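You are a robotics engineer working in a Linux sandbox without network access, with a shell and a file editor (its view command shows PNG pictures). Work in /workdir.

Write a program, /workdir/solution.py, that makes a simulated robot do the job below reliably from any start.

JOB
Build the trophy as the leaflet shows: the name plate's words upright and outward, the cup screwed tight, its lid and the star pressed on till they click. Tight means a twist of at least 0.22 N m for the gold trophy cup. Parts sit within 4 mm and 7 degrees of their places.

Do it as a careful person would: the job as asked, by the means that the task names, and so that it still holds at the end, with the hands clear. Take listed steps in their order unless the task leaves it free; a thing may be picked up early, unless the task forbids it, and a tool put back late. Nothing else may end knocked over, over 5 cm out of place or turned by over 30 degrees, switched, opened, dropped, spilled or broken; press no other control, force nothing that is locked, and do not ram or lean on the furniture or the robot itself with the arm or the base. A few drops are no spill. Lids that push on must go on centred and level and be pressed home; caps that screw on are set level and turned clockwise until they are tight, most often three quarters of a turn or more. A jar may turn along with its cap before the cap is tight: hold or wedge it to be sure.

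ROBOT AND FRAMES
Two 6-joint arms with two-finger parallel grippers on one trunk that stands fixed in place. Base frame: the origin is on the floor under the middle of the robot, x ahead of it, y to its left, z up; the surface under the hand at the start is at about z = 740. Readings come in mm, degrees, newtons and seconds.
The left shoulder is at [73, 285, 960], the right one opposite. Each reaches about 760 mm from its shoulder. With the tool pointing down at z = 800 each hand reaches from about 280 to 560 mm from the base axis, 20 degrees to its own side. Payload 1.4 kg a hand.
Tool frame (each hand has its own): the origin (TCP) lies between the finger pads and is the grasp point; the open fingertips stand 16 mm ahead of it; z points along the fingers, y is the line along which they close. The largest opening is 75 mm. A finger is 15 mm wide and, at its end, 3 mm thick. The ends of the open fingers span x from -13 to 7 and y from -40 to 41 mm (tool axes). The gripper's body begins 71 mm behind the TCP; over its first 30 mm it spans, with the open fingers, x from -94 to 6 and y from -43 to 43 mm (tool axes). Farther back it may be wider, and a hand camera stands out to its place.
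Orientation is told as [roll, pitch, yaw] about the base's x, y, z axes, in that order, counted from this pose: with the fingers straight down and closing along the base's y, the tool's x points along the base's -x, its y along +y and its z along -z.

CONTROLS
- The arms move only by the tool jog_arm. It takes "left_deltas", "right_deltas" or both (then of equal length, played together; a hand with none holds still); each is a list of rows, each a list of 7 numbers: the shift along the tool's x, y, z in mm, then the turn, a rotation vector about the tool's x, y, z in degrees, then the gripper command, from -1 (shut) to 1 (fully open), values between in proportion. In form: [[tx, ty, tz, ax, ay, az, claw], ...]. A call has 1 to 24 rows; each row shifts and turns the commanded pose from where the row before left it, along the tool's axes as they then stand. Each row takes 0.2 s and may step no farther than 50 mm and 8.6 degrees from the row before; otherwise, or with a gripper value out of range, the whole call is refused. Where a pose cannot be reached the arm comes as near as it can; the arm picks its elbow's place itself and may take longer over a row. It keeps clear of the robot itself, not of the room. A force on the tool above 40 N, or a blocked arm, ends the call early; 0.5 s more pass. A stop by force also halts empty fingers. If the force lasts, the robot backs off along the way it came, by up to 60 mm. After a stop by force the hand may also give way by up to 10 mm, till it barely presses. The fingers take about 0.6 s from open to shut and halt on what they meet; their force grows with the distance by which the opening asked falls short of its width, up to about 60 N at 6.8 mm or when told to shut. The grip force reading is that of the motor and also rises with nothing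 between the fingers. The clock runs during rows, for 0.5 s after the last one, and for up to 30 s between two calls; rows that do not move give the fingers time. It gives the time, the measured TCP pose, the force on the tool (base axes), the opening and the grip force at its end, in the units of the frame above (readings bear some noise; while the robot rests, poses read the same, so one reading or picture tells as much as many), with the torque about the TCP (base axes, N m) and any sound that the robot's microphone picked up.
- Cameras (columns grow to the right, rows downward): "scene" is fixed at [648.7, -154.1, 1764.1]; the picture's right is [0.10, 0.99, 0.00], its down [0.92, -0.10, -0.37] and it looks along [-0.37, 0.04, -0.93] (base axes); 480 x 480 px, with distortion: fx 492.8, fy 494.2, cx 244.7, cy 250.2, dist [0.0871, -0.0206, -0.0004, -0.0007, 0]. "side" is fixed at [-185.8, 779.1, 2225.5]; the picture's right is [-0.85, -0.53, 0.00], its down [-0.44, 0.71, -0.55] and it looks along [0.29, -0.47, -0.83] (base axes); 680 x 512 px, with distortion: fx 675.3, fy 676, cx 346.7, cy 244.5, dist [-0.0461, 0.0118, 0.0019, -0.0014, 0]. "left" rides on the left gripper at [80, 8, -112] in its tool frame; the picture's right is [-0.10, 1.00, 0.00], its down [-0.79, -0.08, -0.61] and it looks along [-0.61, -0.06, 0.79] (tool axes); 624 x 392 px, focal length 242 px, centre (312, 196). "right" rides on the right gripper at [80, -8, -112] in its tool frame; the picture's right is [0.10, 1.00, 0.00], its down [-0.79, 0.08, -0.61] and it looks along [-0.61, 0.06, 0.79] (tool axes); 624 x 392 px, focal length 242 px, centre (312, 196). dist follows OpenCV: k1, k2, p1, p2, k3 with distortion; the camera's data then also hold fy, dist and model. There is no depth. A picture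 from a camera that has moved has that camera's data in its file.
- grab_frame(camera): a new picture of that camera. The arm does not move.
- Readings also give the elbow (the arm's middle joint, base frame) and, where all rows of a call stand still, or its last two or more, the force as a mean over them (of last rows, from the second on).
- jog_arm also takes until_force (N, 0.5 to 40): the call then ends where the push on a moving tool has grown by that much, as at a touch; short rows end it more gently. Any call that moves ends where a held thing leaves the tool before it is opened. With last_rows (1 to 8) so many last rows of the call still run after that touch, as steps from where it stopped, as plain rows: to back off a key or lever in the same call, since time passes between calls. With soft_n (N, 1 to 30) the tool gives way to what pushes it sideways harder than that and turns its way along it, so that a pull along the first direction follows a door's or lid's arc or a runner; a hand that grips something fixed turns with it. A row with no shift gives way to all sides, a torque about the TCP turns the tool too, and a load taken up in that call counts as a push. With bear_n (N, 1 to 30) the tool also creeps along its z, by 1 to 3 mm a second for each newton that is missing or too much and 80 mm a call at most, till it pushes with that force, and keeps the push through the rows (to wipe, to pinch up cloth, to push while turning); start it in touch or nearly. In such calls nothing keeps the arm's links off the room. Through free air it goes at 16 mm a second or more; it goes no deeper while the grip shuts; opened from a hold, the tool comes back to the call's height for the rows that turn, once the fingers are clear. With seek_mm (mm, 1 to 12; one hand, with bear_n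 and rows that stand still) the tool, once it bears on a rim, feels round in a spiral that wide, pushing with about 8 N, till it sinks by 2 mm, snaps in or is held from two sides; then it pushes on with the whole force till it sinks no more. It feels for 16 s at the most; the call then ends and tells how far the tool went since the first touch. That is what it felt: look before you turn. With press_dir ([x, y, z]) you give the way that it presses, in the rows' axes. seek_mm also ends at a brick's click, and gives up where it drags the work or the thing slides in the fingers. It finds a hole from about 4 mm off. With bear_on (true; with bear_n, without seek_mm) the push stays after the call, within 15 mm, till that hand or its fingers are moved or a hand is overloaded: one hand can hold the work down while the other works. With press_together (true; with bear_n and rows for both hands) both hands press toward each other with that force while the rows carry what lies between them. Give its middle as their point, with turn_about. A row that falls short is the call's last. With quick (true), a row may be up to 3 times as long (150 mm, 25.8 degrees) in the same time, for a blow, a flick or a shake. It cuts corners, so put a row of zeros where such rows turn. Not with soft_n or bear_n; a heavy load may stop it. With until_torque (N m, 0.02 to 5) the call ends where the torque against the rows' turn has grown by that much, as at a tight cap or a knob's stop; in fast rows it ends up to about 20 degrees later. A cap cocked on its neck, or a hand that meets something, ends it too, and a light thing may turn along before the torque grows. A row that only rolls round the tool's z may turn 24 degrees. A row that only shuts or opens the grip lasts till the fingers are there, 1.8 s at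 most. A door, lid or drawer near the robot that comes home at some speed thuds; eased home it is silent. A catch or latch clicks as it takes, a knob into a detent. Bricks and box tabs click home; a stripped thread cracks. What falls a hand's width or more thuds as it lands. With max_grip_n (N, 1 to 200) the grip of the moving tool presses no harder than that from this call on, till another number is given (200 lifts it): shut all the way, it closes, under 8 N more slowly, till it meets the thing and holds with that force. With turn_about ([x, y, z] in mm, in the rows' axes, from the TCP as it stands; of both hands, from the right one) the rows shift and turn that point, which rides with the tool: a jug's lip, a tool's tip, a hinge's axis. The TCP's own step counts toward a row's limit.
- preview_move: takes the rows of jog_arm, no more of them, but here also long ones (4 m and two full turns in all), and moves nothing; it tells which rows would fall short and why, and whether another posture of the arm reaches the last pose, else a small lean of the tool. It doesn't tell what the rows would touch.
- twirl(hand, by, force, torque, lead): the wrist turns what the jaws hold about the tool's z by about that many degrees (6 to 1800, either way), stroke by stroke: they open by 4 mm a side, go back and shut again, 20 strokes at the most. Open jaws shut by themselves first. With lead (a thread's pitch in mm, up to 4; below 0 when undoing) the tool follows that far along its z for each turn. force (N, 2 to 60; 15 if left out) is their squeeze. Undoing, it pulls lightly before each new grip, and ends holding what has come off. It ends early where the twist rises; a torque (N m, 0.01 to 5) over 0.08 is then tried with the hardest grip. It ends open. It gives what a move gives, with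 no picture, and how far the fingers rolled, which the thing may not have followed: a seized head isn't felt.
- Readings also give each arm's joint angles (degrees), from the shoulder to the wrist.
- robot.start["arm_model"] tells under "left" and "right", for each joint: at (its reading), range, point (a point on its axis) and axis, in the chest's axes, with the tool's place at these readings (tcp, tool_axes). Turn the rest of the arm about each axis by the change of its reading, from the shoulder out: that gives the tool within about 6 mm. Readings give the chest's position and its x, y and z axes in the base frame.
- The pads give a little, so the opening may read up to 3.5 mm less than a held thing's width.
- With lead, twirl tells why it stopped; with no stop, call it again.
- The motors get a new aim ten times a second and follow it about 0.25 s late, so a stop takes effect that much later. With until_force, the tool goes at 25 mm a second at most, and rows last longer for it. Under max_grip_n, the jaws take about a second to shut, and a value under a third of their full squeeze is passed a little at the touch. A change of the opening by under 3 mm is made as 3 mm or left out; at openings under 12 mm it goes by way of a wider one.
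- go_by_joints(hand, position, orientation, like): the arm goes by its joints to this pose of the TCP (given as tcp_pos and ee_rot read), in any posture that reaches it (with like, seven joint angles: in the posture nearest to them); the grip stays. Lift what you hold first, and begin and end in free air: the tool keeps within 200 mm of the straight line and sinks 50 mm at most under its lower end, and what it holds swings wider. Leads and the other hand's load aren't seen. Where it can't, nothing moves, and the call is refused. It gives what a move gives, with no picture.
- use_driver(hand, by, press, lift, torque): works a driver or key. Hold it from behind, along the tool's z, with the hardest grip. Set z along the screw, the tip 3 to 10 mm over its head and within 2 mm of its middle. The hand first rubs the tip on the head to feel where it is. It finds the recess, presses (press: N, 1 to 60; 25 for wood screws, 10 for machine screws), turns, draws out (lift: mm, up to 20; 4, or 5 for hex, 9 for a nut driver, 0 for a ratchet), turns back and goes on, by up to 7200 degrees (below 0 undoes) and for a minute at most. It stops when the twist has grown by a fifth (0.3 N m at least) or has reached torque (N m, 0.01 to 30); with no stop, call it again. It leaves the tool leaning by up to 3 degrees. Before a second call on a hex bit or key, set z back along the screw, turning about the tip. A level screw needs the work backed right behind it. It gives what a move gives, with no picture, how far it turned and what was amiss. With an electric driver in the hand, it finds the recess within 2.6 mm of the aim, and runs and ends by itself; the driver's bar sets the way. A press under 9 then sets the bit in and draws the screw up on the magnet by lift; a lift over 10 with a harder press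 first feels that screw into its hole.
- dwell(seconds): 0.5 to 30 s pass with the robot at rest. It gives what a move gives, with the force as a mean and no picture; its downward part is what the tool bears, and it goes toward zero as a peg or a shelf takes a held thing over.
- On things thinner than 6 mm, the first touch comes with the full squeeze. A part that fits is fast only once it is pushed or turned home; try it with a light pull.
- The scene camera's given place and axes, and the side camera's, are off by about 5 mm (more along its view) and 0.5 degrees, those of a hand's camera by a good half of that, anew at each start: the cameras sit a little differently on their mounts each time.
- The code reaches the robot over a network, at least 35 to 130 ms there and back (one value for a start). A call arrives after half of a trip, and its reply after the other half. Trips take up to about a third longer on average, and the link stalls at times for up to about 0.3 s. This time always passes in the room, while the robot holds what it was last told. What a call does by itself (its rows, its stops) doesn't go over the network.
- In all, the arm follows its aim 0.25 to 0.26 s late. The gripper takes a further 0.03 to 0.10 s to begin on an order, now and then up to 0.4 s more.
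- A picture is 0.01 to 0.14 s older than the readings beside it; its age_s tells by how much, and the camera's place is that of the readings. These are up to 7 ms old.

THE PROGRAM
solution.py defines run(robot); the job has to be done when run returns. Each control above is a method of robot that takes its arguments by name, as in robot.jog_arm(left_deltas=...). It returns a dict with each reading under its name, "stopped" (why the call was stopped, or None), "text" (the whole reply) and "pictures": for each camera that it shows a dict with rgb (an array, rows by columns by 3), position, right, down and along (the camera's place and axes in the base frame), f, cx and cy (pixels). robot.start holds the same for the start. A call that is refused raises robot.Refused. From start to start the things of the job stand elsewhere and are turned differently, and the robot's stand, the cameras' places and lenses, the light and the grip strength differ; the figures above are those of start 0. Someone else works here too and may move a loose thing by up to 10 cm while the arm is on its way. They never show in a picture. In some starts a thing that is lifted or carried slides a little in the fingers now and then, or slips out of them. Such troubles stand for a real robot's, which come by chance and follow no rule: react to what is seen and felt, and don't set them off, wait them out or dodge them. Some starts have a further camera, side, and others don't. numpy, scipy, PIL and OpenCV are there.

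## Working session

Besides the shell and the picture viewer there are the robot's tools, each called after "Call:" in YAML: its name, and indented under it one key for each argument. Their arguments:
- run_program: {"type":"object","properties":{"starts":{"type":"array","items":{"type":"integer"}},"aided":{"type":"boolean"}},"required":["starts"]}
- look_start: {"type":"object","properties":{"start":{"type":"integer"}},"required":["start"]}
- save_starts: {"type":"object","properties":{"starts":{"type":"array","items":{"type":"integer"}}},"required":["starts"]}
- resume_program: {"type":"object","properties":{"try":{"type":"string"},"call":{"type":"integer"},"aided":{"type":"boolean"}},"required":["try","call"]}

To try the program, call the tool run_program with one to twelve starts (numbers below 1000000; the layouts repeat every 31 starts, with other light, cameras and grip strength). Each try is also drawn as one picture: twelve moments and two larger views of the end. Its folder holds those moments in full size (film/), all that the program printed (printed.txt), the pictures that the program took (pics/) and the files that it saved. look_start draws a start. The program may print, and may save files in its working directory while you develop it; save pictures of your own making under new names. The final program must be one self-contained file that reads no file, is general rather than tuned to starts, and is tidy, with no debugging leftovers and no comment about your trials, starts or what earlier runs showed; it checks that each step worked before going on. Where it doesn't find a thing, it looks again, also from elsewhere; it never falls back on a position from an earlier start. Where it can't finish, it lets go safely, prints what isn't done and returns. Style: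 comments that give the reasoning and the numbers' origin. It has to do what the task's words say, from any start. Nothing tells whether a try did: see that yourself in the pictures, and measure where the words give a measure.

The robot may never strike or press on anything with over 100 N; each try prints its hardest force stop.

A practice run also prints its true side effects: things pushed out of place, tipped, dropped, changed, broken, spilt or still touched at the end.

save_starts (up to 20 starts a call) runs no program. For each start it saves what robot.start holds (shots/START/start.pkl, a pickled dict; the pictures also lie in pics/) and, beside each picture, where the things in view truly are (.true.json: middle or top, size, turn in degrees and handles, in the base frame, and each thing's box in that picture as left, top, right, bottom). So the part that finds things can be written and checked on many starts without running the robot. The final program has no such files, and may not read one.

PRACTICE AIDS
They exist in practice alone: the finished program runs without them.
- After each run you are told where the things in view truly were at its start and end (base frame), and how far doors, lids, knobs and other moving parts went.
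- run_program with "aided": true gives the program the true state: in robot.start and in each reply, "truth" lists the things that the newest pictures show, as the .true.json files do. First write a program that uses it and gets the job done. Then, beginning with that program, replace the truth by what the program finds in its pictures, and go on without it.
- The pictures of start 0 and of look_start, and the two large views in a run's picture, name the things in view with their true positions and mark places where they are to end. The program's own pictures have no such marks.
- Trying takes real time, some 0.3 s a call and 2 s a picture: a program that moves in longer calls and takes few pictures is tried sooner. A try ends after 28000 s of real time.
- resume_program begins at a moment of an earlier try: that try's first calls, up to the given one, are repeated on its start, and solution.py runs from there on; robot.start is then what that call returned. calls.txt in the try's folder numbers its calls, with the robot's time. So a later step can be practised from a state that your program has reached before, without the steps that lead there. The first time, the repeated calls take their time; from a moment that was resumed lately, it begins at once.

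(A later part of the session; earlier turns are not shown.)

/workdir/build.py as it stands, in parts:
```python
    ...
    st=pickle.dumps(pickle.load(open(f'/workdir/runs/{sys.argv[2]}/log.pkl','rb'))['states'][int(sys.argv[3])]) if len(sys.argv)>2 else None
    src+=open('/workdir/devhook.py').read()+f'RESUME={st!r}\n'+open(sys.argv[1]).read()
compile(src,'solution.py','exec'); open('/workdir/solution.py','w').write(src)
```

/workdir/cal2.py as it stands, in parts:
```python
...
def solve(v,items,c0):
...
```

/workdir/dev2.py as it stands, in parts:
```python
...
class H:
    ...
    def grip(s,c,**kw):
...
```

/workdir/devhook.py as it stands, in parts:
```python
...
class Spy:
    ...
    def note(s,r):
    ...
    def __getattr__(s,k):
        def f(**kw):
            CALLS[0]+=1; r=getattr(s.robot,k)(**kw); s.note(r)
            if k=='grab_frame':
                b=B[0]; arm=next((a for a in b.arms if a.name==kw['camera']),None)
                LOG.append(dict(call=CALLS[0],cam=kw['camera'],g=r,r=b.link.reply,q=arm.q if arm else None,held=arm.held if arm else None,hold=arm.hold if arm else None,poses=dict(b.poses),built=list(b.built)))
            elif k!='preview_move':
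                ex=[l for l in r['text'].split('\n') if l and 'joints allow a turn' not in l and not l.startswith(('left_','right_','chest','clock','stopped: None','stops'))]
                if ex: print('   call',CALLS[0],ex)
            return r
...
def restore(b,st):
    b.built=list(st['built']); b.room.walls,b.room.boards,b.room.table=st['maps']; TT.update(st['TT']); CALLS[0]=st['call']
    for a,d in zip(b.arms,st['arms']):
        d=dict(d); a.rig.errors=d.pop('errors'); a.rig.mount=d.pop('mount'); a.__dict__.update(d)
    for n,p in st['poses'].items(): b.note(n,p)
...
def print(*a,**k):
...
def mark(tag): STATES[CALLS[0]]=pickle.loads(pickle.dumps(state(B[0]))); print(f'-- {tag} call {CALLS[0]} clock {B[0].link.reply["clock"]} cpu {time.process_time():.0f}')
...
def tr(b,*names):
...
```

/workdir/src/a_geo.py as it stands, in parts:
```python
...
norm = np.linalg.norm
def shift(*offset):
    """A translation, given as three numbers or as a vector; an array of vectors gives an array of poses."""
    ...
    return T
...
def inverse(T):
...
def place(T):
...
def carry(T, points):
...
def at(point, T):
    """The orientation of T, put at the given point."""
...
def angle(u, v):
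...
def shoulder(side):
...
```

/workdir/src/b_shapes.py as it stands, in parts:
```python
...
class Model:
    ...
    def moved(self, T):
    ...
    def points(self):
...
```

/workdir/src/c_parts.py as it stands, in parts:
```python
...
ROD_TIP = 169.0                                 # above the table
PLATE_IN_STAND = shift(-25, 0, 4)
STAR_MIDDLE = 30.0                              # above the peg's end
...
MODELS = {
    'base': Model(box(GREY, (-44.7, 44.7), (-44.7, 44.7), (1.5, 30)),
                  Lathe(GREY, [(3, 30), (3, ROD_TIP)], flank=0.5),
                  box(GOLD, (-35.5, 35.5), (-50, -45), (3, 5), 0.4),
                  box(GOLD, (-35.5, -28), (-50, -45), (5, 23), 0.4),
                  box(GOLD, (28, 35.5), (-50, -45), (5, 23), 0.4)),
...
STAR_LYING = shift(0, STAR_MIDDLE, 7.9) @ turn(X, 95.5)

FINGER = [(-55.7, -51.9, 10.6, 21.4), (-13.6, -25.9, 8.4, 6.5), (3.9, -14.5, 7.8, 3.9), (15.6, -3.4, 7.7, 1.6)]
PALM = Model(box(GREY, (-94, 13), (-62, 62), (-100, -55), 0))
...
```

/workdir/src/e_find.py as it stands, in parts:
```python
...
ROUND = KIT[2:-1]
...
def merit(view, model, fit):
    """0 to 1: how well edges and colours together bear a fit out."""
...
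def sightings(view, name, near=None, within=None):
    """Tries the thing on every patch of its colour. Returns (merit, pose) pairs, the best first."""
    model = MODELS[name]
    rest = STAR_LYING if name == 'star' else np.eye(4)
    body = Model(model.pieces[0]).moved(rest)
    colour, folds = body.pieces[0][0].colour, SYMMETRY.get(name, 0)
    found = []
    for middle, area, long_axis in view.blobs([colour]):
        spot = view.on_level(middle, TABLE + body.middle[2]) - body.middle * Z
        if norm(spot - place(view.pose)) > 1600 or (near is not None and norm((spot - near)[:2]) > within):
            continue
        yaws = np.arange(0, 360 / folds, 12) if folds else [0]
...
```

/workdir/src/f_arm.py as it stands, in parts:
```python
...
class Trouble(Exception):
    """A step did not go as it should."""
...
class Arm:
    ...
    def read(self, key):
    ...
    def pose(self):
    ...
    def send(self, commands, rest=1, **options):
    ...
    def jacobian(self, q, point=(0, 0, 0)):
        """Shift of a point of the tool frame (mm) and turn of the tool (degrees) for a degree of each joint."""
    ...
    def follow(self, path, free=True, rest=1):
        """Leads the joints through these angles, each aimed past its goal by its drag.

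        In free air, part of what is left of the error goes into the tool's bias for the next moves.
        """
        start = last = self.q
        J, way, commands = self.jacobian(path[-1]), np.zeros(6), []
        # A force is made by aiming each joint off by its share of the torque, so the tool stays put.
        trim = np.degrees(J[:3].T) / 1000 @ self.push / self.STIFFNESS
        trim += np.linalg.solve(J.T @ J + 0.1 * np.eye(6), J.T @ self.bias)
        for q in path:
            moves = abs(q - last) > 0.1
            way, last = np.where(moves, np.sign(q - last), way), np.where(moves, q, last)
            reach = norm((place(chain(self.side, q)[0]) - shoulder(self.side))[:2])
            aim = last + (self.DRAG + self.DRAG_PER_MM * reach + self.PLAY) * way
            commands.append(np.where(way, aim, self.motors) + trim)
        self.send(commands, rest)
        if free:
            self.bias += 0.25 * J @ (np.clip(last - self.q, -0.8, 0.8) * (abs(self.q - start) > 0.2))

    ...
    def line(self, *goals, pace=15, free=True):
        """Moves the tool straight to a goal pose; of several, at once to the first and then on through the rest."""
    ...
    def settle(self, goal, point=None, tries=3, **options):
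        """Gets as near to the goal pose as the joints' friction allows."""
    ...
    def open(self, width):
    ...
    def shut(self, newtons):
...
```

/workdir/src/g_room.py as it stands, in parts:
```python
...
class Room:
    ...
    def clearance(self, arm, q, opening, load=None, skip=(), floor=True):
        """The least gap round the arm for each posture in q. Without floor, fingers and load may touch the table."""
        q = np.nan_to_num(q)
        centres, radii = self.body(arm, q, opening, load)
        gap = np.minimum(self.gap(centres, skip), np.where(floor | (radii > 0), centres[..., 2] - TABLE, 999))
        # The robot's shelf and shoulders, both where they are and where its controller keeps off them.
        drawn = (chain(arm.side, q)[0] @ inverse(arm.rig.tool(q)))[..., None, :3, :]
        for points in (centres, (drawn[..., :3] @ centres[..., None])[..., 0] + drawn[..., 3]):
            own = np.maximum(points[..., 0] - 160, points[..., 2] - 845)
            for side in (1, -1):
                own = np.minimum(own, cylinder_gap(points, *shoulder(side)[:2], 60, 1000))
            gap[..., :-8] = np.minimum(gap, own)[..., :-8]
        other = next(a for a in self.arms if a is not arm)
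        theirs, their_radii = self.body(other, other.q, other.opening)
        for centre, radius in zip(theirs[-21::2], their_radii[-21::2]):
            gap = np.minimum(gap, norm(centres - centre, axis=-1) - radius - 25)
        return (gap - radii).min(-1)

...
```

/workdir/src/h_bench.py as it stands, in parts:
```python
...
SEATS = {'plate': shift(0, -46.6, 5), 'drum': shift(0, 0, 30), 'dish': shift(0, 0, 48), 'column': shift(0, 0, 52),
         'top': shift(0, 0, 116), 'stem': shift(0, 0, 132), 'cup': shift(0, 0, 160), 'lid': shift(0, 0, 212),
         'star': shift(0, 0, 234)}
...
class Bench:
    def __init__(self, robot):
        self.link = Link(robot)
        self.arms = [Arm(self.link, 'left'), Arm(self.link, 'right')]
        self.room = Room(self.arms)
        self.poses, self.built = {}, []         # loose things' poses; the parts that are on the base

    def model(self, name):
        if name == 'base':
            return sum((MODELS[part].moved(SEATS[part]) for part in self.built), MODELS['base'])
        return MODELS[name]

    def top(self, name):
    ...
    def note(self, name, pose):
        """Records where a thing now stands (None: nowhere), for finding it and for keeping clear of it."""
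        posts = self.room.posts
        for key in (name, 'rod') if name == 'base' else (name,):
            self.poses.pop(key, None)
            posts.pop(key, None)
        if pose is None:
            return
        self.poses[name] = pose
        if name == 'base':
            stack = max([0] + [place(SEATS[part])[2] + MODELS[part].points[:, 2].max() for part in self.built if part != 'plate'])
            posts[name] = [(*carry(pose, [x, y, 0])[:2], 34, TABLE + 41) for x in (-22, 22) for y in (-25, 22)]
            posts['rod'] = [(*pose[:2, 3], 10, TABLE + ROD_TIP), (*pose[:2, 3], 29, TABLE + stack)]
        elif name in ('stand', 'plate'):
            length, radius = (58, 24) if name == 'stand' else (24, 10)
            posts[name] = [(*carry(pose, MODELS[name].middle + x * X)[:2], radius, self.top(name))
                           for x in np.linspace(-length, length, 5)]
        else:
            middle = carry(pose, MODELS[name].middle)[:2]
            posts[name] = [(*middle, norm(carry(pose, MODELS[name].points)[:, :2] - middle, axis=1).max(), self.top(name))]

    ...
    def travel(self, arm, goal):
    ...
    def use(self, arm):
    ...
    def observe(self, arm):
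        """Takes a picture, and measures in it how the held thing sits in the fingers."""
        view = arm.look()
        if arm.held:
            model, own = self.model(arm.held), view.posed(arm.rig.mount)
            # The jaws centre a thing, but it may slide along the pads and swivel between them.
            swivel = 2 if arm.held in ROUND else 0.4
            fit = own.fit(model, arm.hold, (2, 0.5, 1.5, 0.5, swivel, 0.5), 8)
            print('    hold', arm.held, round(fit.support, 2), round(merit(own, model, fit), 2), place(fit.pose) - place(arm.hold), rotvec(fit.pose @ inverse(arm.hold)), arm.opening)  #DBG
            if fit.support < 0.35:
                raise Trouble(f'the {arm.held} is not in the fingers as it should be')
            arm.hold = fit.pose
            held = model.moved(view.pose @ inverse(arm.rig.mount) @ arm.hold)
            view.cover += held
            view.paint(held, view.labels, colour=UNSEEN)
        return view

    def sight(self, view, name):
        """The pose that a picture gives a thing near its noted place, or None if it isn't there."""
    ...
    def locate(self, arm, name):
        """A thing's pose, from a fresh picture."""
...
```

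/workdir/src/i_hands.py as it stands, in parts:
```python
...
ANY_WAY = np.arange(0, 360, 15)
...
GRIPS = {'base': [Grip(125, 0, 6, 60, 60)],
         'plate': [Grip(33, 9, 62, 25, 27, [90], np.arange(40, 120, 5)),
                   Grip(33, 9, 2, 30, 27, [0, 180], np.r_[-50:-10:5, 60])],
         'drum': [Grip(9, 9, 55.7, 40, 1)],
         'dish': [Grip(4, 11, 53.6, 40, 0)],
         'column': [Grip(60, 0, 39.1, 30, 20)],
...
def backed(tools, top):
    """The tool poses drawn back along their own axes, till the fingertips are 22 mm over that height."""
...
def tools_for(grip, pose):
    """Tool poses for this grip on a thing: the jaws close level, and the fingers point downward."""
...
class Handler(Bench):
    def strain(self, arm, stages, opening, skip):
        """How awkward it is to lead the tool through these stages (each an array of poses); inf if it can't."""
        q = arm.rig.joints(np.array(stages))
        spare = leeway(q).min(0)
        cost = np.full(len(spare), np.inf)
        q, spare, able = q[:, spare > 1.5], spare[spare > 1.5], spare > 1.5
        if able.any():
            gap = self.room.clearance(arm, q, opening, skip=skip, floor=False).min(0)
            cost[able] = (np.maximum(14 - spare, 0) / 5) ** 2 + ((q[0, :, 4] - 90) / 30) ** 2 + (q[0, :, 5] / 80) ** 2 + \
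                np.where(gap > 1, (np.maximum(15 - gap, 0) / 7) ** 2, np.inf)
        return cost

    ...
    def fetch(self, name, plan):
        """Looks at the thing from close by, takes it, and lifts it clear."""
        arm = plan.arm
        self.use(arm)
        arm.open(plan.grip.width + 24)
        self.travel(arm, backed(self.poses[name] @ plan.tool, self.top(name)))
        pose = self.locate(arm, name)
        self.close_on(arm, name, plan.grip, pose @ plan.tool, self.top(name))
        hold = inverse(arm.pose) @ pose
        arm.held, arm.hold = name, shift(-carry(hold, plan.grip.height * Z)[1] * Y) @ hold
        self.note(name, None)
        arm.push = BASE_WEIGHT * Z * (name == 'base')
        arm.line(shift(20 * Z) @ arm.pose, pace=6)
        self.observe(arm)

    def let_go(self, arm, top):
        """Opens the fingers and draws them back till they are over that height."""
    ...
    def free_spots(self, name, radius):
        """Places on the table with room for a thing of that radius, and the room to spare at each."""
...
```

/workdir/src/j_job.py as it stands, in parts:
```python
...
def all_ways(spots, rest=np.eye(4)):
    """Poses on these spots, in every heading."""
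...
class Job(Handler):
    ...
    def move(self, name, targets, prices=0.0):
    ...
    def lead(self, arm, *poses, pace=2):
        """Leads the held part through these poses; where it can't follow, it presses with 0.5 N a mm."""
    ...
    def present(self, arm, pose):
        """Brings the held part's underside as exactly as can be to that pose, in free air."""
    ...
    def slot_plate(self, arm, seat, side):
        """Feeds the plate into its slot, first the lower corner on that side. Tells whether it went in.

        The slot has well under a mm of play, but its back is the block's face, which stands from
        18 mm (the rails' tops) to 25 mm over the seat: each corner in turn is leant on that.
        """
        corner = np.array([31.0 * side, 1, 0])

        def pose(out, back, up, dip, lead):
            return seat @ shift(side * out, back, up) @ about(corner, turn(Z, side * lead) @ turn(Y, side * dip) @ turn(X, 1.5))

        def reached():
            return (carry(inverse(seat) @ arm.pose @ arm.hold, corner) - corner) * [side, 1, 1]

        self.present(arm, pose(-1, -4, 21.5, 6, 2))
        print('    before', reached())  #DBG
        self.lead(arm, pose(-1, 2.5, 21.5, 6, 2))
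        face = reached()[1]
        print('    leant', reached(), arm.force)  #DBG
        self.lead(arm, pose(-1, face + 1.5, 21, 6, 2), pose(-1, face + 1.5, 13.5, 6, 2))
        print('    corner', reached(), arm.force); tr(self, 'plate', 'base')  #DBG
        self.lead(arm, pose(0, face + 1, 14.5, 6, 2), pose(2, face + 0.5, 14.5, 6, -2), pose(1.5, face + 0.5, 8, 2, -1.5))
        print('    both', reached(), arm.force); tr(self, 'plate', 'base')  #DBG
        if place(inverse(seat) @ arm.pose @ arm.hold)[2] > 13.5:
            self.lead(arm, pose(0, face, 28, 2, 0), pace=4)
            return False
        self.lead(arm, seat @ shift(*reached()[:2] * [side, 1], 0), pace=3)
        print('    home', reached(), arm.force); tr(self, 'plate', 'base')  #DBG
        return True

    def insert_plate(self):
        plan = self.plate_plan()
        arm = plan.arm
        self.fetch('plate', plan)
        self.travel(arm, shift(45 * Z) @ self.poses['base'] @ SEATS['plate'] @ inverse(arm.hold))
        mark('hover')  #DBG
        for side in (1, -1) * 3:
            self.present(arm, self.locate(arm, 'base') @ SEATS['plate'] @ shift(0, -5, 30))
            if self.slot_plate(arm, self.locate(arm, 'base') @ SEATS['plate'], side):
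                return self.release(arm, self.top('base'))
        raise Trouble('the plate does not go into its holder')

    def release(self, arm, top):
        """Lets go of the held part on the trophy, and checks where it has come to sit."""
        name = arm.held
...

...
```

View /workdir/tmp/m.png

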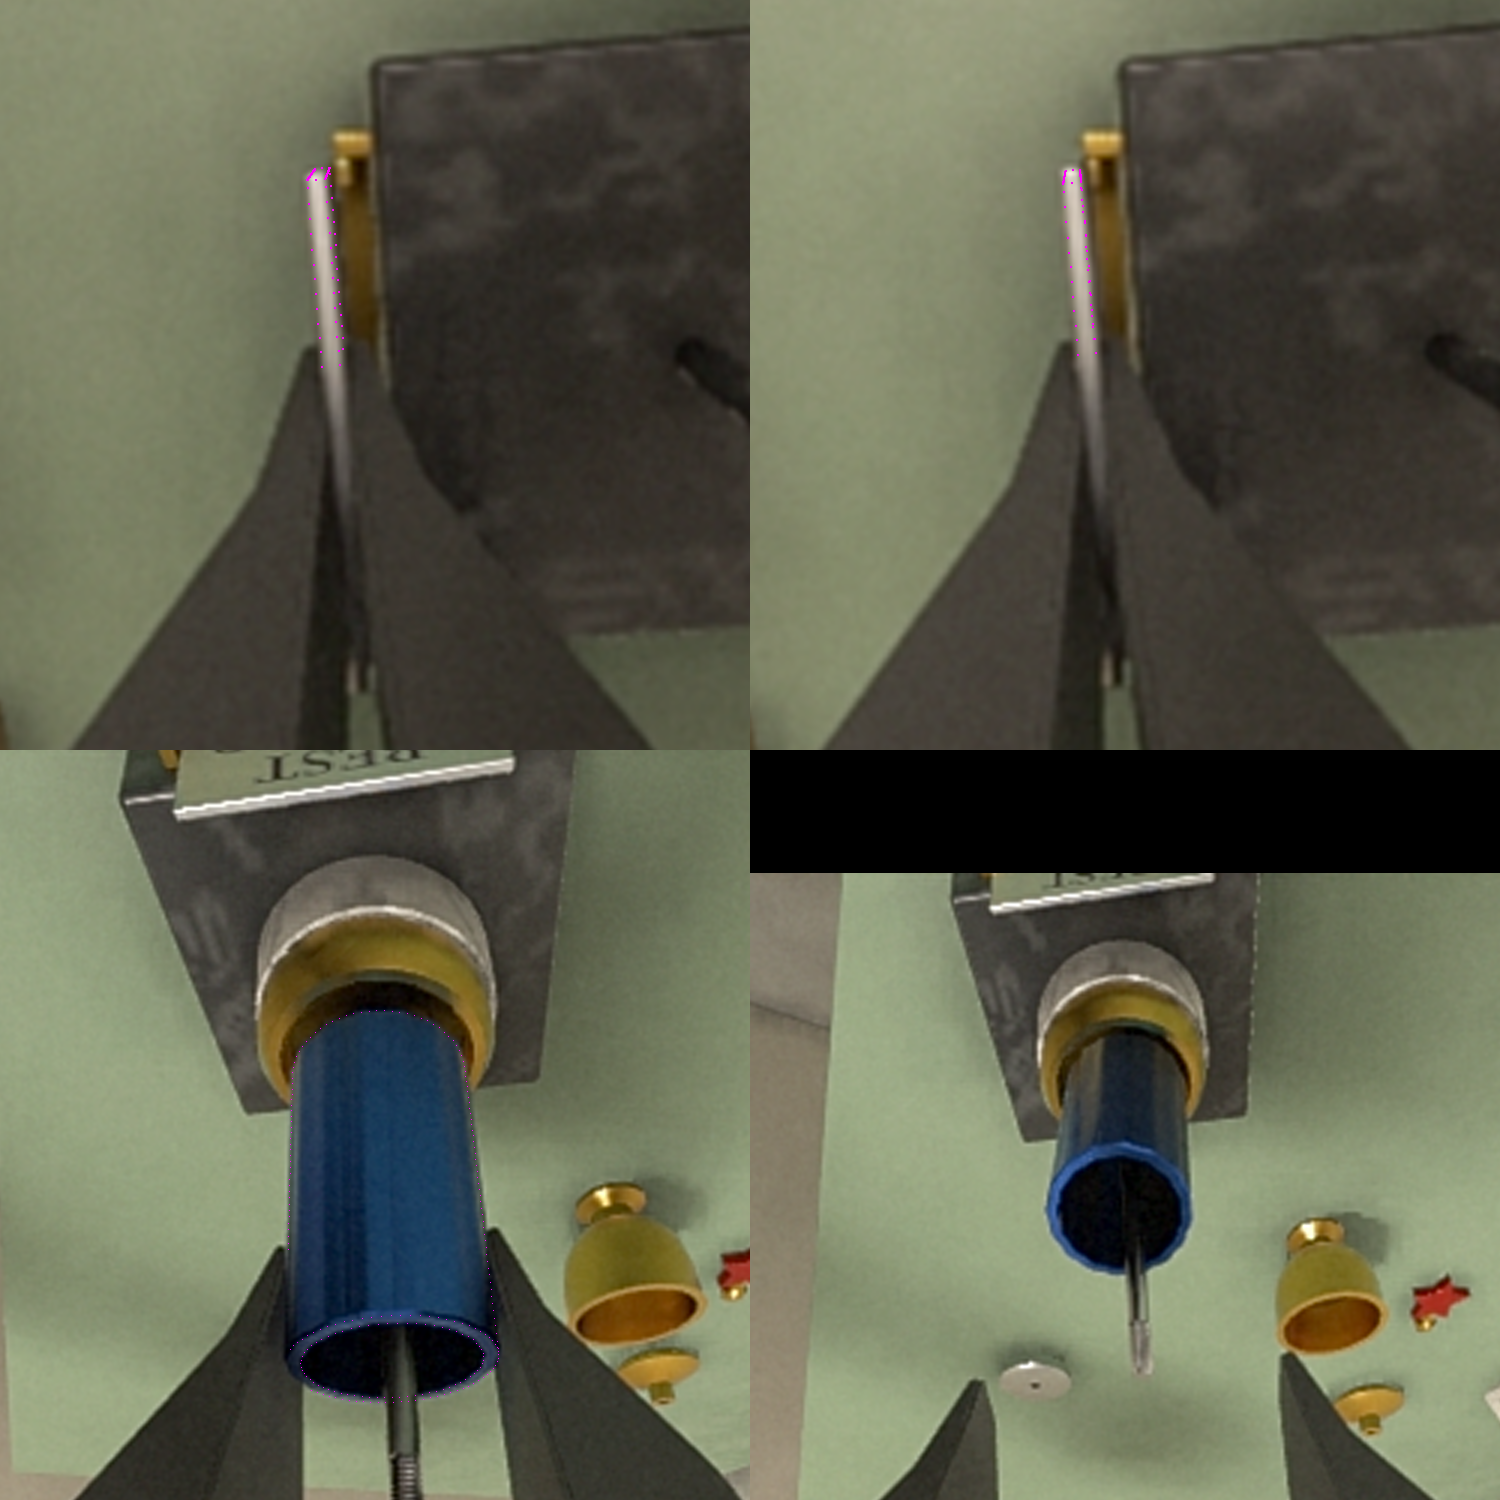

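```bash
cd /workdir; grep -n "def screw" -A48 ex1[0-6].py ex9.py 2>/dev/null | head -5; grep -ln "stroke" ex*.py; sed -n 1,60p $(grep -ln "stroke" ex*.py | tail -1) | cut -c1-230; grep -h "stroke\|tight" runs/018*/printed.txt | cut -c1-200 | tail -16
```

```text
(no output)
```

```bash
cd /workdir; ls runs/018* runs/019* | head -30; cat ex11.py | cut -c1-250; tail -32 runs/018*/printed.txt | cut -c1-200
```

```text
runs/018_start0:
calls.txt
film
film.png
log.pkl
pics
printed.txt
solution.py

runs/019_start0:
calls.txt
film
film.png
log.pkl
pics
printed.txt
solution.py
def run(robot):
    W={'r':robot.grab_frame(camera='scene')}; TT.update({t['name']:t for t in W['r']['truth']}); W['r']=robot.dwell(seconds=.5)
    L=H(robot,'left',W); R=H(robot,'right',W); n='gold trophy cup'
    try:
        tr(R,n); p=np.r_[rodxy()+[0.5,-3],957]
        def turn(a0,a1,step=8,**kw):
            k=int(abs(a1-a0)/step)+1
            R.follow([R.qfor(p,tool('right',p,0,u)) for u in np.linspace(a0,a1,k+1)[1:]],**kw)
        for k,F in enumerate([3,3,10,20]):
            a=45; R.joints(p+[0,0,35],tool('right',p,0,a)); R.line(p,tool('right',p,0,a),fix=1); R.grip(-1); p=R.pose()[0]
            R.F=np.array([0,0,-F])
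            while a>-45:
                turn(a,a-10,step=3,free=False,still=2); a-=10; T=R.r['right_torque'][2]; t=tr(R,n)
                print('   a',a,'lag6 %.2f'%(R.cmd-R.q())[5],'T',T,R.force(),R.pose()[0]-p,t['centre'][2],t['yaw'],TT['trophy base']['yaw'])
            R.F=np.zeros(3); turn(a,a+3,free=False)
            R.grip(1); R.line(p+[0,0,35])
    finally: save(robot)
   a 35 lag6 1.16 T 0.14 [-1.  -1.2  0.2] [-0.1 -1.9 -1.5] 929.0 94.0 -172.0
   a 25 lag6 1.89 T 0.19 [-0.3 -1.6  2. ] [ 0.4 -1.3 -1.5] 929.0 84.0 -174.0
   a 15 lag6 1.61 T 0.2 [-1.3 -1.6  2.2] [-0.3 -0.5 -1.6] 929.0 74.0 -178.0
   a 5 lag6 1.87 T 0.22 [-0.8 -0.2  0.1] [ 0.3 -0.1 -0.9] 928.0 64.0 176.0
   a -5 lag6 2.26 T 0.2 [ 0.5 -0.6  0.1] [ 0.9 -0.5 -0.6] 928.0 54.0 175.0
   a -15 lag6 1.25 T 0.14 [1.1 0.7 1.9] [-0.5 -0.5 -0.8] 928.0 43.0 166.0
   a -25 lag6 1.98 T 0.17 [1.9 0.4 3.6] [ 1.1 -0.8 -1.2] 928.0 34.0 161.0
   a -35 lag6 1.62 T 0.21 [1.1 0.8 2.8] [-0.3  0.4 -1.1] 928.0 23.0 153.0
   a -45 lag6 1.71 T 0.17 [-0.3 -0.4  2. ] [ 0.6 -1.  -1.3] 928.0 13.0 145.0
   opening 74.7 0.1
   opening 53.8 59.4
   a 35 lag6 2.18 T 0.21 [ 0.2 -0.9  9.8] [-0.2 -0.3 -2. ] 928.0 6.0 144.0
   a 25 lag6 2.59 T 0.32 [-0.3 -0.9  9.6] [-0.4 -0.6 -2.2] 928.0 -4.0 144.0
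   a 15 lag6 2.58 T 0.29 [-1.5 -1.5  6.8] [-0.6 -0.9 -2.2] 928.0 -14.0 143.0
   a 5 lag6 2.56 T 0.33 [-1.5 -2.3  6.4] [-0.4 -1.5 -2.1] 928.0 -24.0 141.0
   a -5 lag6 2.46 T 0.3 [-1.1 -0.9  5.3] [ 0.1 -0.7 -1.7] 928.0 -34.0 134.0
   a -15 lag6 2.93 T 0.34 [1.2 1.1 9.6] [ 0.4 -0.3 -1.7] 928.0 -43.0 127.0
   a -25 lag6 2.62 T 0.25 [1.3 1.3 9.8] [ 0.5 -0.8 -1.9] 928.0 -54.0 120.0
   a -35 lag6 2.27 T 0.26 [1.6 0.2 8.2] [-0.5 -1.2 -1.9] 928.0 -64.0 111.0
   a -45 lag6 2.64 T 0.31 [0.5 0.  8. ] [-0.3 -2.2 -2.2] 928.0 -74.0 103.0
   opening 74.9 0.1
   opening 54.0 59.6
   a 35 lag6 4.23 T 0.6 [-1.2 -0.2 16.5] [ 0.8 -0.2 -2.3] 928.0 -79.0 103.0
   a 25 lag6 4.31 T 0.61 [-1.1 -0.9 15.8] [ 0.4 -1.9 -3.7] 928.0 -84.0 98.0
   a 15 lag6 4.01 T 0.55 [-1.7 -1.5 15.4] [ 0.8 -1.  -5. ] 928.0 -87.0 95.0
   a 5 lag6 3.85 T 0.57 [-0.7 -0.6 11. ] [-0.7 -2.4 -4.5] 928.0 -96.0 86.0
   a -5 lag6 3.74 T 0.55 [-1.  -0.5 10.8] [-1.4 -2.1 -4.5] 928.0 -106.0 76.0
   a -15 lag6 4.37 T 0.62 [ 0.2  1.2 15.6] [-1.7 -3.9 -5. ] 928.0 -115.0 67.0
   a -25 lag6 4.54 T 0.69 [ 1.4  1.  15.9] [-4.7 -4.7 -5.1] 928.0 -125.0 57.0
   a -35 lag6 4.04 T 0.59 [-0.1  1.6 15.4] [-2.4 -4.  -5.2] 928.0 -135.0 47.0
   a -45 lag6 4.33 T 0.56 [-0.4  0.9 14.6] [-2.7 -3.3 -5.2] 928.0 -144.0 38.0
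   opening 75.0 0.1
```

```bash
cd /workdir; python - <<'E'
s=open('src/f_arm.py').read()
old=s[s.index("        J, way, commands = self.jacobian(path[-1])"):s.index("        self.send(commands, rest)")]
new='''        way, commands = np.zeros(6), []
        for q in path:
            moves = abs(q - last) > 0.1
            way, last = np.where(moves, np.sign(q - last), way), np.where(moves, q, last)
            J = self.jacobian(q)
            aim = last + (self.DRAG + self.DRAG_PER_MM * np.degrees(norm(J[:2, 0])) + self.PLAY) * way
            # A force is made by aiming each joint off by its share of the torque, so the tool stays put.
            trim = np.degrees(J[:3].T) / 1000 @ self.push / self.STIFFNESS
            trim += np.linalg.solve(J.T @ J + 0.1 * np.eye(6), J.T @ self.bias)
            commands.append(np.where(way, aim, motors) + trim)
'''
s=s.replace(old,new).replace("        start = last = self.q\n","        start, last, motors = self.q, self.q, self.motors\n")
open('src/f_arm.py','w').write(s)

s=open('src/g_room.py').read()
s=s.replace("        for centre, radius in zip(theirs[-21::2], their_radii[-21::2]):","        for centre, radius in zip(theirs[-21::2], their_radii[-21::2]) if 'other arm' not in skip else ():")
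open('src/g_room.py','w').write(s)

s=open('src/h_bench.py').read()
s=s.replace("self.poses, self.built = {}, []         # loose things' poses; the parts that are on the base","self.poses, self.built = {}, {}         # poses of the loose things, and of the parts on the base in its frame")
s=s.replace("sum((MODELS[part].moved(SEATS[part]) for part in self.built), MODELS['base'])","sum((MODELS[part].moved(seat) for part, seat in self.built.items()), MODELS['base'])")
s=s.replace("stack = max([0] + [place(SEATS[part])[2] + MODELS[part].points[:, 2].max() for part in self.built if part != 'plate'])","stack = max([0] + [seat[2, 3] + MODELS[part].points[:, 2].max() for part, seat in self.built.items()])")
s=s.replace("""            swivel = 2 if arm.held in ROUND else 0.4
            fit = own.fit(model, arm.hold, (2, 0.5, 1.5, 0.5, swivel, 0.5), 8)""","""            swivel = 0.4 if arm.held in ('base', 'plate') else 2
            fit = own.fit(model, arm.hold, (2, 1.5, 1.5, 0.2, swivel, 0.2), 8)""")
open('src/h_bench.py','w').write(s)

s=open('src/i_hands.py').read()
s=s.replace("gap = self.room.clearance(arm, q, opening, skip=skip, floor=False).min(0)","gap = self.room.clearance(arm, q, opening, skip=(*skip, 'other arm'), floor=False).min(0)")
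s=s.replace("""        hold = inverse(arm.pose) @ pose
        arm.held, arm.hold = name, shift(-carry(hold, plan.grip.height * Z)[1] * Y) @ hold
""","""        hold = inverse(arm.pose) @ pose
        arm.held, arm.hold = name, shift(-carry(hold, plan.grip.height * Z)[1] * Y) @ hold
""")
open('src/i_hands.py','w').write(s)

s=open('src/j_job.py').read()
old=s[s.index("        self.present(arm, pose(-1, -4, 21.5, 6, 2))"):s.index("        print('    both'")]
new='''        self.present(arm, pose(-2.5, -4, 21.5, 6, 2))
        print('    before', reached())  #DBG
        self.lead(arm, pose(-2.5, 2.5, 21.5, 6, 2))
        face = reached()[1]
        print('    leant', reached(), arm.force)  #DBG
        # Down the face, then along it till the corner meets the end of the slot.
        self.lead(arm, pose(-2.5, face + 1.5, 21, 6, 2), pose(-2.5, face + 1.5, 14.5, 6, 2), pose(5, face + 1.5, 14.5, 6, 2))
        end = reached()[0]
        print('    corner', reached(), arm.force); tr(self, 'plate', 'base')  #DBG
        self.lead(arm, pose(end + 1, face + 1, 14.5, 6, 2), pose(end + 1, face + 1, 14.5, 6, -2), pose(end, face + 1, 8, 2, -1.5))
'''
s=s.replace(old,new)
s=s[:s.index('    def release(self')]+'''    def release(self, arm, seat):
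        """Lets go of the held part on the trophy, and checks that it has come to that seat."""
        name = arm.held
        self.let_go(arm, max(self.top('base'), carry(arm.pose @ arm.hold, MODELS[name].points)[:, 2].max()))
        self.inspect(arm, name, seat)
        self.built[name] = seat
        self.note('base', self.poses['base'])

    def inspect(self, arm, name, seat):
        view, model = self.observe(arm), MODELS[name]
        whole = copy.copy(view)
        whole.cover = view.cover + model.moved(self.poses['base'] @ seat)
        base = self.sight(whole, 'base')
        base = self.poses['base'] if base is None else base
        fit = view.fit(model, base @ seat, (0.7, 0.7, 4, 0.5, 0.5, 0.5), 6, self.model('base').moved(base))
        print('    inspect', name, round(fit.support, 2), round(merit(view, model, fit), 2), place(inverse(base @ seat) @ fit.pose)); tr(self, name, 'base')  #DBG

    def find_hole(self, arm, entry, play=1.1):
        """Taps the held part down lightly here and there round the entry pose, till it sinks in.

        play: by how much it may miss and still go in. Returns the pose at which it entered.
        """
        def tap(aim, depth):
            self.present(arm, shift(*aim, level + 5) @ entry)
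            before = place(arm.pose @ arm.hold) - place(entry)  #DBG
            self.lead(arm, shift(*aim, level - depth) @ entry, pace=2.5)
            print('    tap', aim, before, place(arm.pose @ arm.hold) - place(entry), arm.force)  #DBG
            return place(arm.pose @ arm.hold) - place(entry)

        # A first tap beside the hole tells the height at which the part is stopped.
        level = 0.0
        level = tap((4 + play) * arm.pose[:2, 1], 5)[2]
        grid = np.moveaxis(np.mgrid[-6:6.01:0.25, -6:6.01:0.25], 0, -1)
        odds = (1 + (norm(grid, axis=2) / 2) ** 2) ** -2
        for _ in range(20):
            touch = tap(grid[np.unravel_index(cv2.GaussianBlur(odds, (0, 0), 2 * play).argmax(), odds.shape)], 5)
            if touch[2] < level - 2.3:
                return shift(*touch[:2], level) @ entry
            level = max(level, touch[2] - 0.5)
            odds *= 1 - 0.65 * np.exp(-(norm(grid - touch[:2], axis=2) / play) ** 2)
        raise Trouble(f'the {arm.held} does not go in')

    def bring(self, name, height, lean):
        """Fetches a part, by way of a nearer spot if need be, and holds it over the trophy."""
        for _ in range(3):
            entries = all_ways(place(self.poses['base'])[None] + height * Z)
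            plan = self.plan(name, entries, rises=(0, 25, -10), skip=('base', 'rod'), lean=lean)
            if plan:
                break
            self.relay(name)
        else:
            raise Trouble(f'the {name} cannot be brought to the trophy')
        arm = plan.arm
        print('  bring', name, arm.name, round(plan.cost, 1), angle(plan.tool[:3, 2], -Z))  #DBG
        self.fetch(name, plan)
        self.travel(arm, shift(25 * Z) @ plan.target @ inverse(arm.hold))
        base = self.locate(arm, 'base')
        self.present(arm, at(carry(base, (height + 10) * Z), plan.target))
        return arm, at(carry(self.locate(arm, 'base'), height * Z), plan.target)

    def relay(self, name):
        """Moves a part to where the arm at the trophy has it at hand."""
        near = min(self.arms, key=lambda arm: norm(place(self.poses['base']) - shoulder(arm.side)))
        spots, spare = self.free_spots(name, 32)
        prices = ((norm((spots - shoulder(near.side))[:, :2], axis=1) - 400) / 50) ** 2 + (np.maximum(80 - spare, 0) / 20) ** 2
        self.move(name, all_ways(spots, resting(name)), np.repeat(prices, len(ANY_WAY)))

    def thread(self, name):
        arm, entry = self.bring(name, ROD_TIP, 25)
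        mark('over ' + name)  #DBG
        if name == 'column':
            # It is wide enough to go over the rod unaided, but has to find the dish, whose rim is 8 mm high.
            rim = SEATS[name][2, 3] + 8
            self.lead(arm, shift((rim + 10 - ROD_TIP) * Z) @ entry, pace=8)
            entry, way = self.find_hole(arm, at(carry(self.locate(arm, 'base'), rim * Z), entry), 2.2), 8
        else:
            # Down the rod to the seat, or till the rod's tip is 8 mm from the palm.
            entry = self.find_hole(arm, entry)
            tool = entry @ inverse(arm.hold)
            way = min(ROD_TIP - SEATS[name][2, 3], (carry(inverse(tool), place(entry))[2] + 63) / -tool[2, 2])
        self.lead(arm, shift(-way * Z) @ entry, pace=5)
        print('    lowered', way, place(arm.pose @ arm.hold) - place(entry), arm.force)  #DBG
        self.release(arm, SEATS[name])

    # --- The cup, its lid and the star ---------------------------------------------------------

    def place_cup(self):
        arm, entry = self.bring('cup', ROD_TIP, 25)
        mark('over cup')  #DBG
        self.find_hole(arm, entry)
        self.release(arm, shift(THREAD * Z) @ SEATS['cup'])

    def best_stroke(self):
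        """The arm, and the tool's poses in the cup's frame, for the longest clockwise turn up to 180 degrees."""
        cup = self.poses['base'] @ self.built['cup']
        tools = tools_for(GRIPS['cup'][0]._replace(spins=np.arange(0, -360, -10), leans=np.zeros(1)), cup)
        best = (-np.inf,)
        for arm in self.arms:
            cost = self.strain(arm, [tools, shift(3 * Z) @ tools], 75, ('base', 'rod'))
            for first, length in itertools.product(range(36), range(5, 20)):
                span = (first + np.arange(length)) % 36
                best = max(best, ((3 - cost[span]).sum(), arm, inverse(cup) @ tools[span]), key=lambda option: option[0])
        if len(best) == 1:
            raise Trouble('the cup is out of reach for turning')
        return best[1:]

    def screw_cup(self):
        """Turns the cup, stroke by stroke, till the twist is well over 0.22 N m.

        The base would turn along at 0.15 N m, so the hand bears down on it meanwhile. It then slips
        at about 0.5 N m, which also keeps the thread from being forced.
        """
        arm, tools = self.best_stroke()
        self.use(arm)
        arm.open(75)
        self.travel(arm, backed(self.poses['base'] @ self.built['cup'] @ tools[0], self.top('base')))
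        twists, turned, press = [], 0, 12
        while turned < 360 * (THREAD + 3):
            heading_before = self.poses['base']
            cup = at(carry(self.locate(arm, 'base'), place(self.built['cup'])), heading_before)
            arm.settle(cup @ tools[0])
            width = arm.shut(60)
            if abs(width - GRIPS['cup'][0].width + 1) > 3:
                raise Trouble('the fingers did not close on the cup as they should')
            cup = shift((arm.pose - cup @ tools[0])[2, 3] * Z) @ cup
            for first in range(0, len(tools) - 1, 3):
                arm.push = -press * Z
                arm.line(*cup @ tools[first:first + 4], pace=12, free=False)
                turned += 10 * len(tools[first + 1:first + 4])
                twists.append(arm.read('torque')[2])
                rise = min(twists[-2:]) - np.median(twists[:12])
                press = 18 if rise > 0.08 or turned > 360 * (THREAD - 1) else press
                print('    twist', turned, twists[-1], round((arm.command - arm.motors)[5], 1), arm.force, place(arm.pose) - place(cup @ tools[min(first + 3, len(tools) - 1)]))  #DBG
                if rise > 0.3:
                    break
            arm.press(0)
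            arm.open(75)
            tr(self, 'cup', 'base')  #DBG
            self.built['cup'] = shift(max(THREAD - turned / 360, 0) * Z) @ SEATS['cup']
            if rise > 0.3:
                return self.let_go(arm, self.top('base'))
            arm.line(*cup @ tools[::-1], pace=15)
        raise Trouble('the cup does not come tight')

    def press_home(self, arm, name):
        """Bears down harder and harder till the click is heard."""
        arm.heard = ''
        for newtons in range(10, 56, 6):
            arm.press(newtons)
            print('    press', newtons, arm.force, place(arm.pose), arm.heard)  #DBG
            if arm.heard:
                break
        arm.press(0)
        if not arm.heard:
            raise Trouble(f'the {name} does not click')

    def fit_lid(self):
        arm, entry = self.bring('lid', SEATS['lid'][2, 3] + 6, 15)
        mark('over lid')  #DBG
        self.find_hole(arm, entry)
        self.press_home(arm, 'lid')
        self.release(arm, SEATS['lid'])

    def place_star(self):
        arm, entry = self.bring('star', SEATS['star'][2, 3] + 8, 60)
        mark('over star')  #DBG
        entry = self.find_hole(arm, entry)
        self.lead(arm, shift(-9 * Z) @ entry)
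        print('    lowered', place(arm.pose @ arm.hold) - place(entry), arm.force); tr(self, 'star', 'lid')  #DBG
        self.release(arm, at(place(SEATS['star']), inverse(self.poses['base']) @ entry))
'''
s=s.replace("return self.release(arm, self.top('base'))","return self.release(arm, SEATS['plate'])")
open('src/j_job.py','w').write(s)
s=open('src/c_parts.py').read()
s=s.replace("PLATE_IN_STAND =","THREAD = 4.5                                    # the cup's way down its thread: turns, and mm\nPLATE_IN_STAND =")
s=s.replace("FINGER = [(","\ndef resting(name):\n    \"\"\"A part's pose as it is laid out on the table.\"\"\"\n    return STAR_LYING if name == 'star' else np.eye(4)\n\n\nFINGER = [(")
open('src/c_parts.py','w').write(s)
s=open('src/e_find.py').read().replace("rest = STAR_LYING if name == 'star' else np.eye(4)","rest = resting(name)"); open('src/e_find.py','w').write(s)
for f in ('devhook.py','lab.py'):
    s=open(f).read().replace("built=list(b.built)","built=dict(b.built)").replace("b.built=list(st['built'])","b.built=st['built'] if isinstance(st['built'],dict) else {n:SEATS[n] for n in st['built']}"); open(f,'w').write(s)
E
cat > x5.py <<'E'
def experiment(b):
    b.place_cup(); mark('cup')
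    b.screw_cup(); mark('screw')
    b.fit_lid(); mark('lid')
    b.place_star(); mark('star')
E
cat > show.sh <<'E'
grep -v "call [0-9]* \[" /workdir/runs/$1/dbg.txt | sed 's/  */ /g; s/\[ /[/g; s/ \]/]/g' | cut -c1-170
E
chmod +x show.sh; python build.py x5.py 036_start8 310
```

```text
(no output)
```

Call:
resume_program:
  try: "036_start8"
  call: 310
  aided: true

```text
start 8: the program ran to its end; ended at 519 s after 3 calls; force stops 0; side effects: none; picture: runs/037_start8/film.png
truly, at the start (base frame, mm): trophy base middle [316.0, -122.0, 824.0], turned 13.0 degrees; silver name plate middle [580.0, 2.0, 763.0], turned -71.0 degrees; white marble drum middle [336.0, 79.0, 749.0], turned 4.0 degrees; gold column dish middle [489.0, -349.0, 746.0], turned -119.0 degrees; blue column middle [456.0, 321.0, 775.0], turned 109.0 degrees; silver column top middle [361.0, -422.0, 748.0], turned -136.0 degrees; gold cup stem middle [448.0, -67.0, 754.0], turned 97.0 degrees; gold trophy cup middle [464.0, -247.0, 769.0], turned 40.0 degrees; gold cup lid middle [614.0, -383.0, 755.0], turned -8.0 degrees; red star middle [567.0, -265.0, 746.0], turned -158.0 degrees; parts stand middle [589.0, -21.0, 747.0], turned -71.0 degrees
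truly, at the end (base frame, mm): trophy base middle [310.0, -156.0, 824.0], turned -150.0 degrees; silver name plate middle [288.0, -118.0, 764.0], turned -150.0 degrees; white marble drum middle [312.0, -159.0, 779.0], turned -25.0 degrees; gold column dish middle [311.0, -159.0, 794.0], turned -88.0 degrees; blue column middle [311.0, -158.0, 827.0], turned 48.0 degrees; silver column top middle [312.0, -159.0, 864.0], turned -91.0 degrees; gold cup stem middle [311.0, -159.0, 886.0], turned 97.0 degrees; gold trophy cup middle [517.0, -272.0, 769.0], turned 38.0 degrees; gold cup lid middle [614.0, -383.0, 755.0], turned -8.0 degrees; red star middle [567.0, -265.0, 746.0], turned -158.0 degrees; parts stand middle [587.0, -20.0, 747.0], turned -70.0 degrees; leaflet middle [788.0, -131.0, 873.0], turned -88.0 degrees
experiment>place_cup>bring>fetch>locate Trouble('the cup is not where it was')
```

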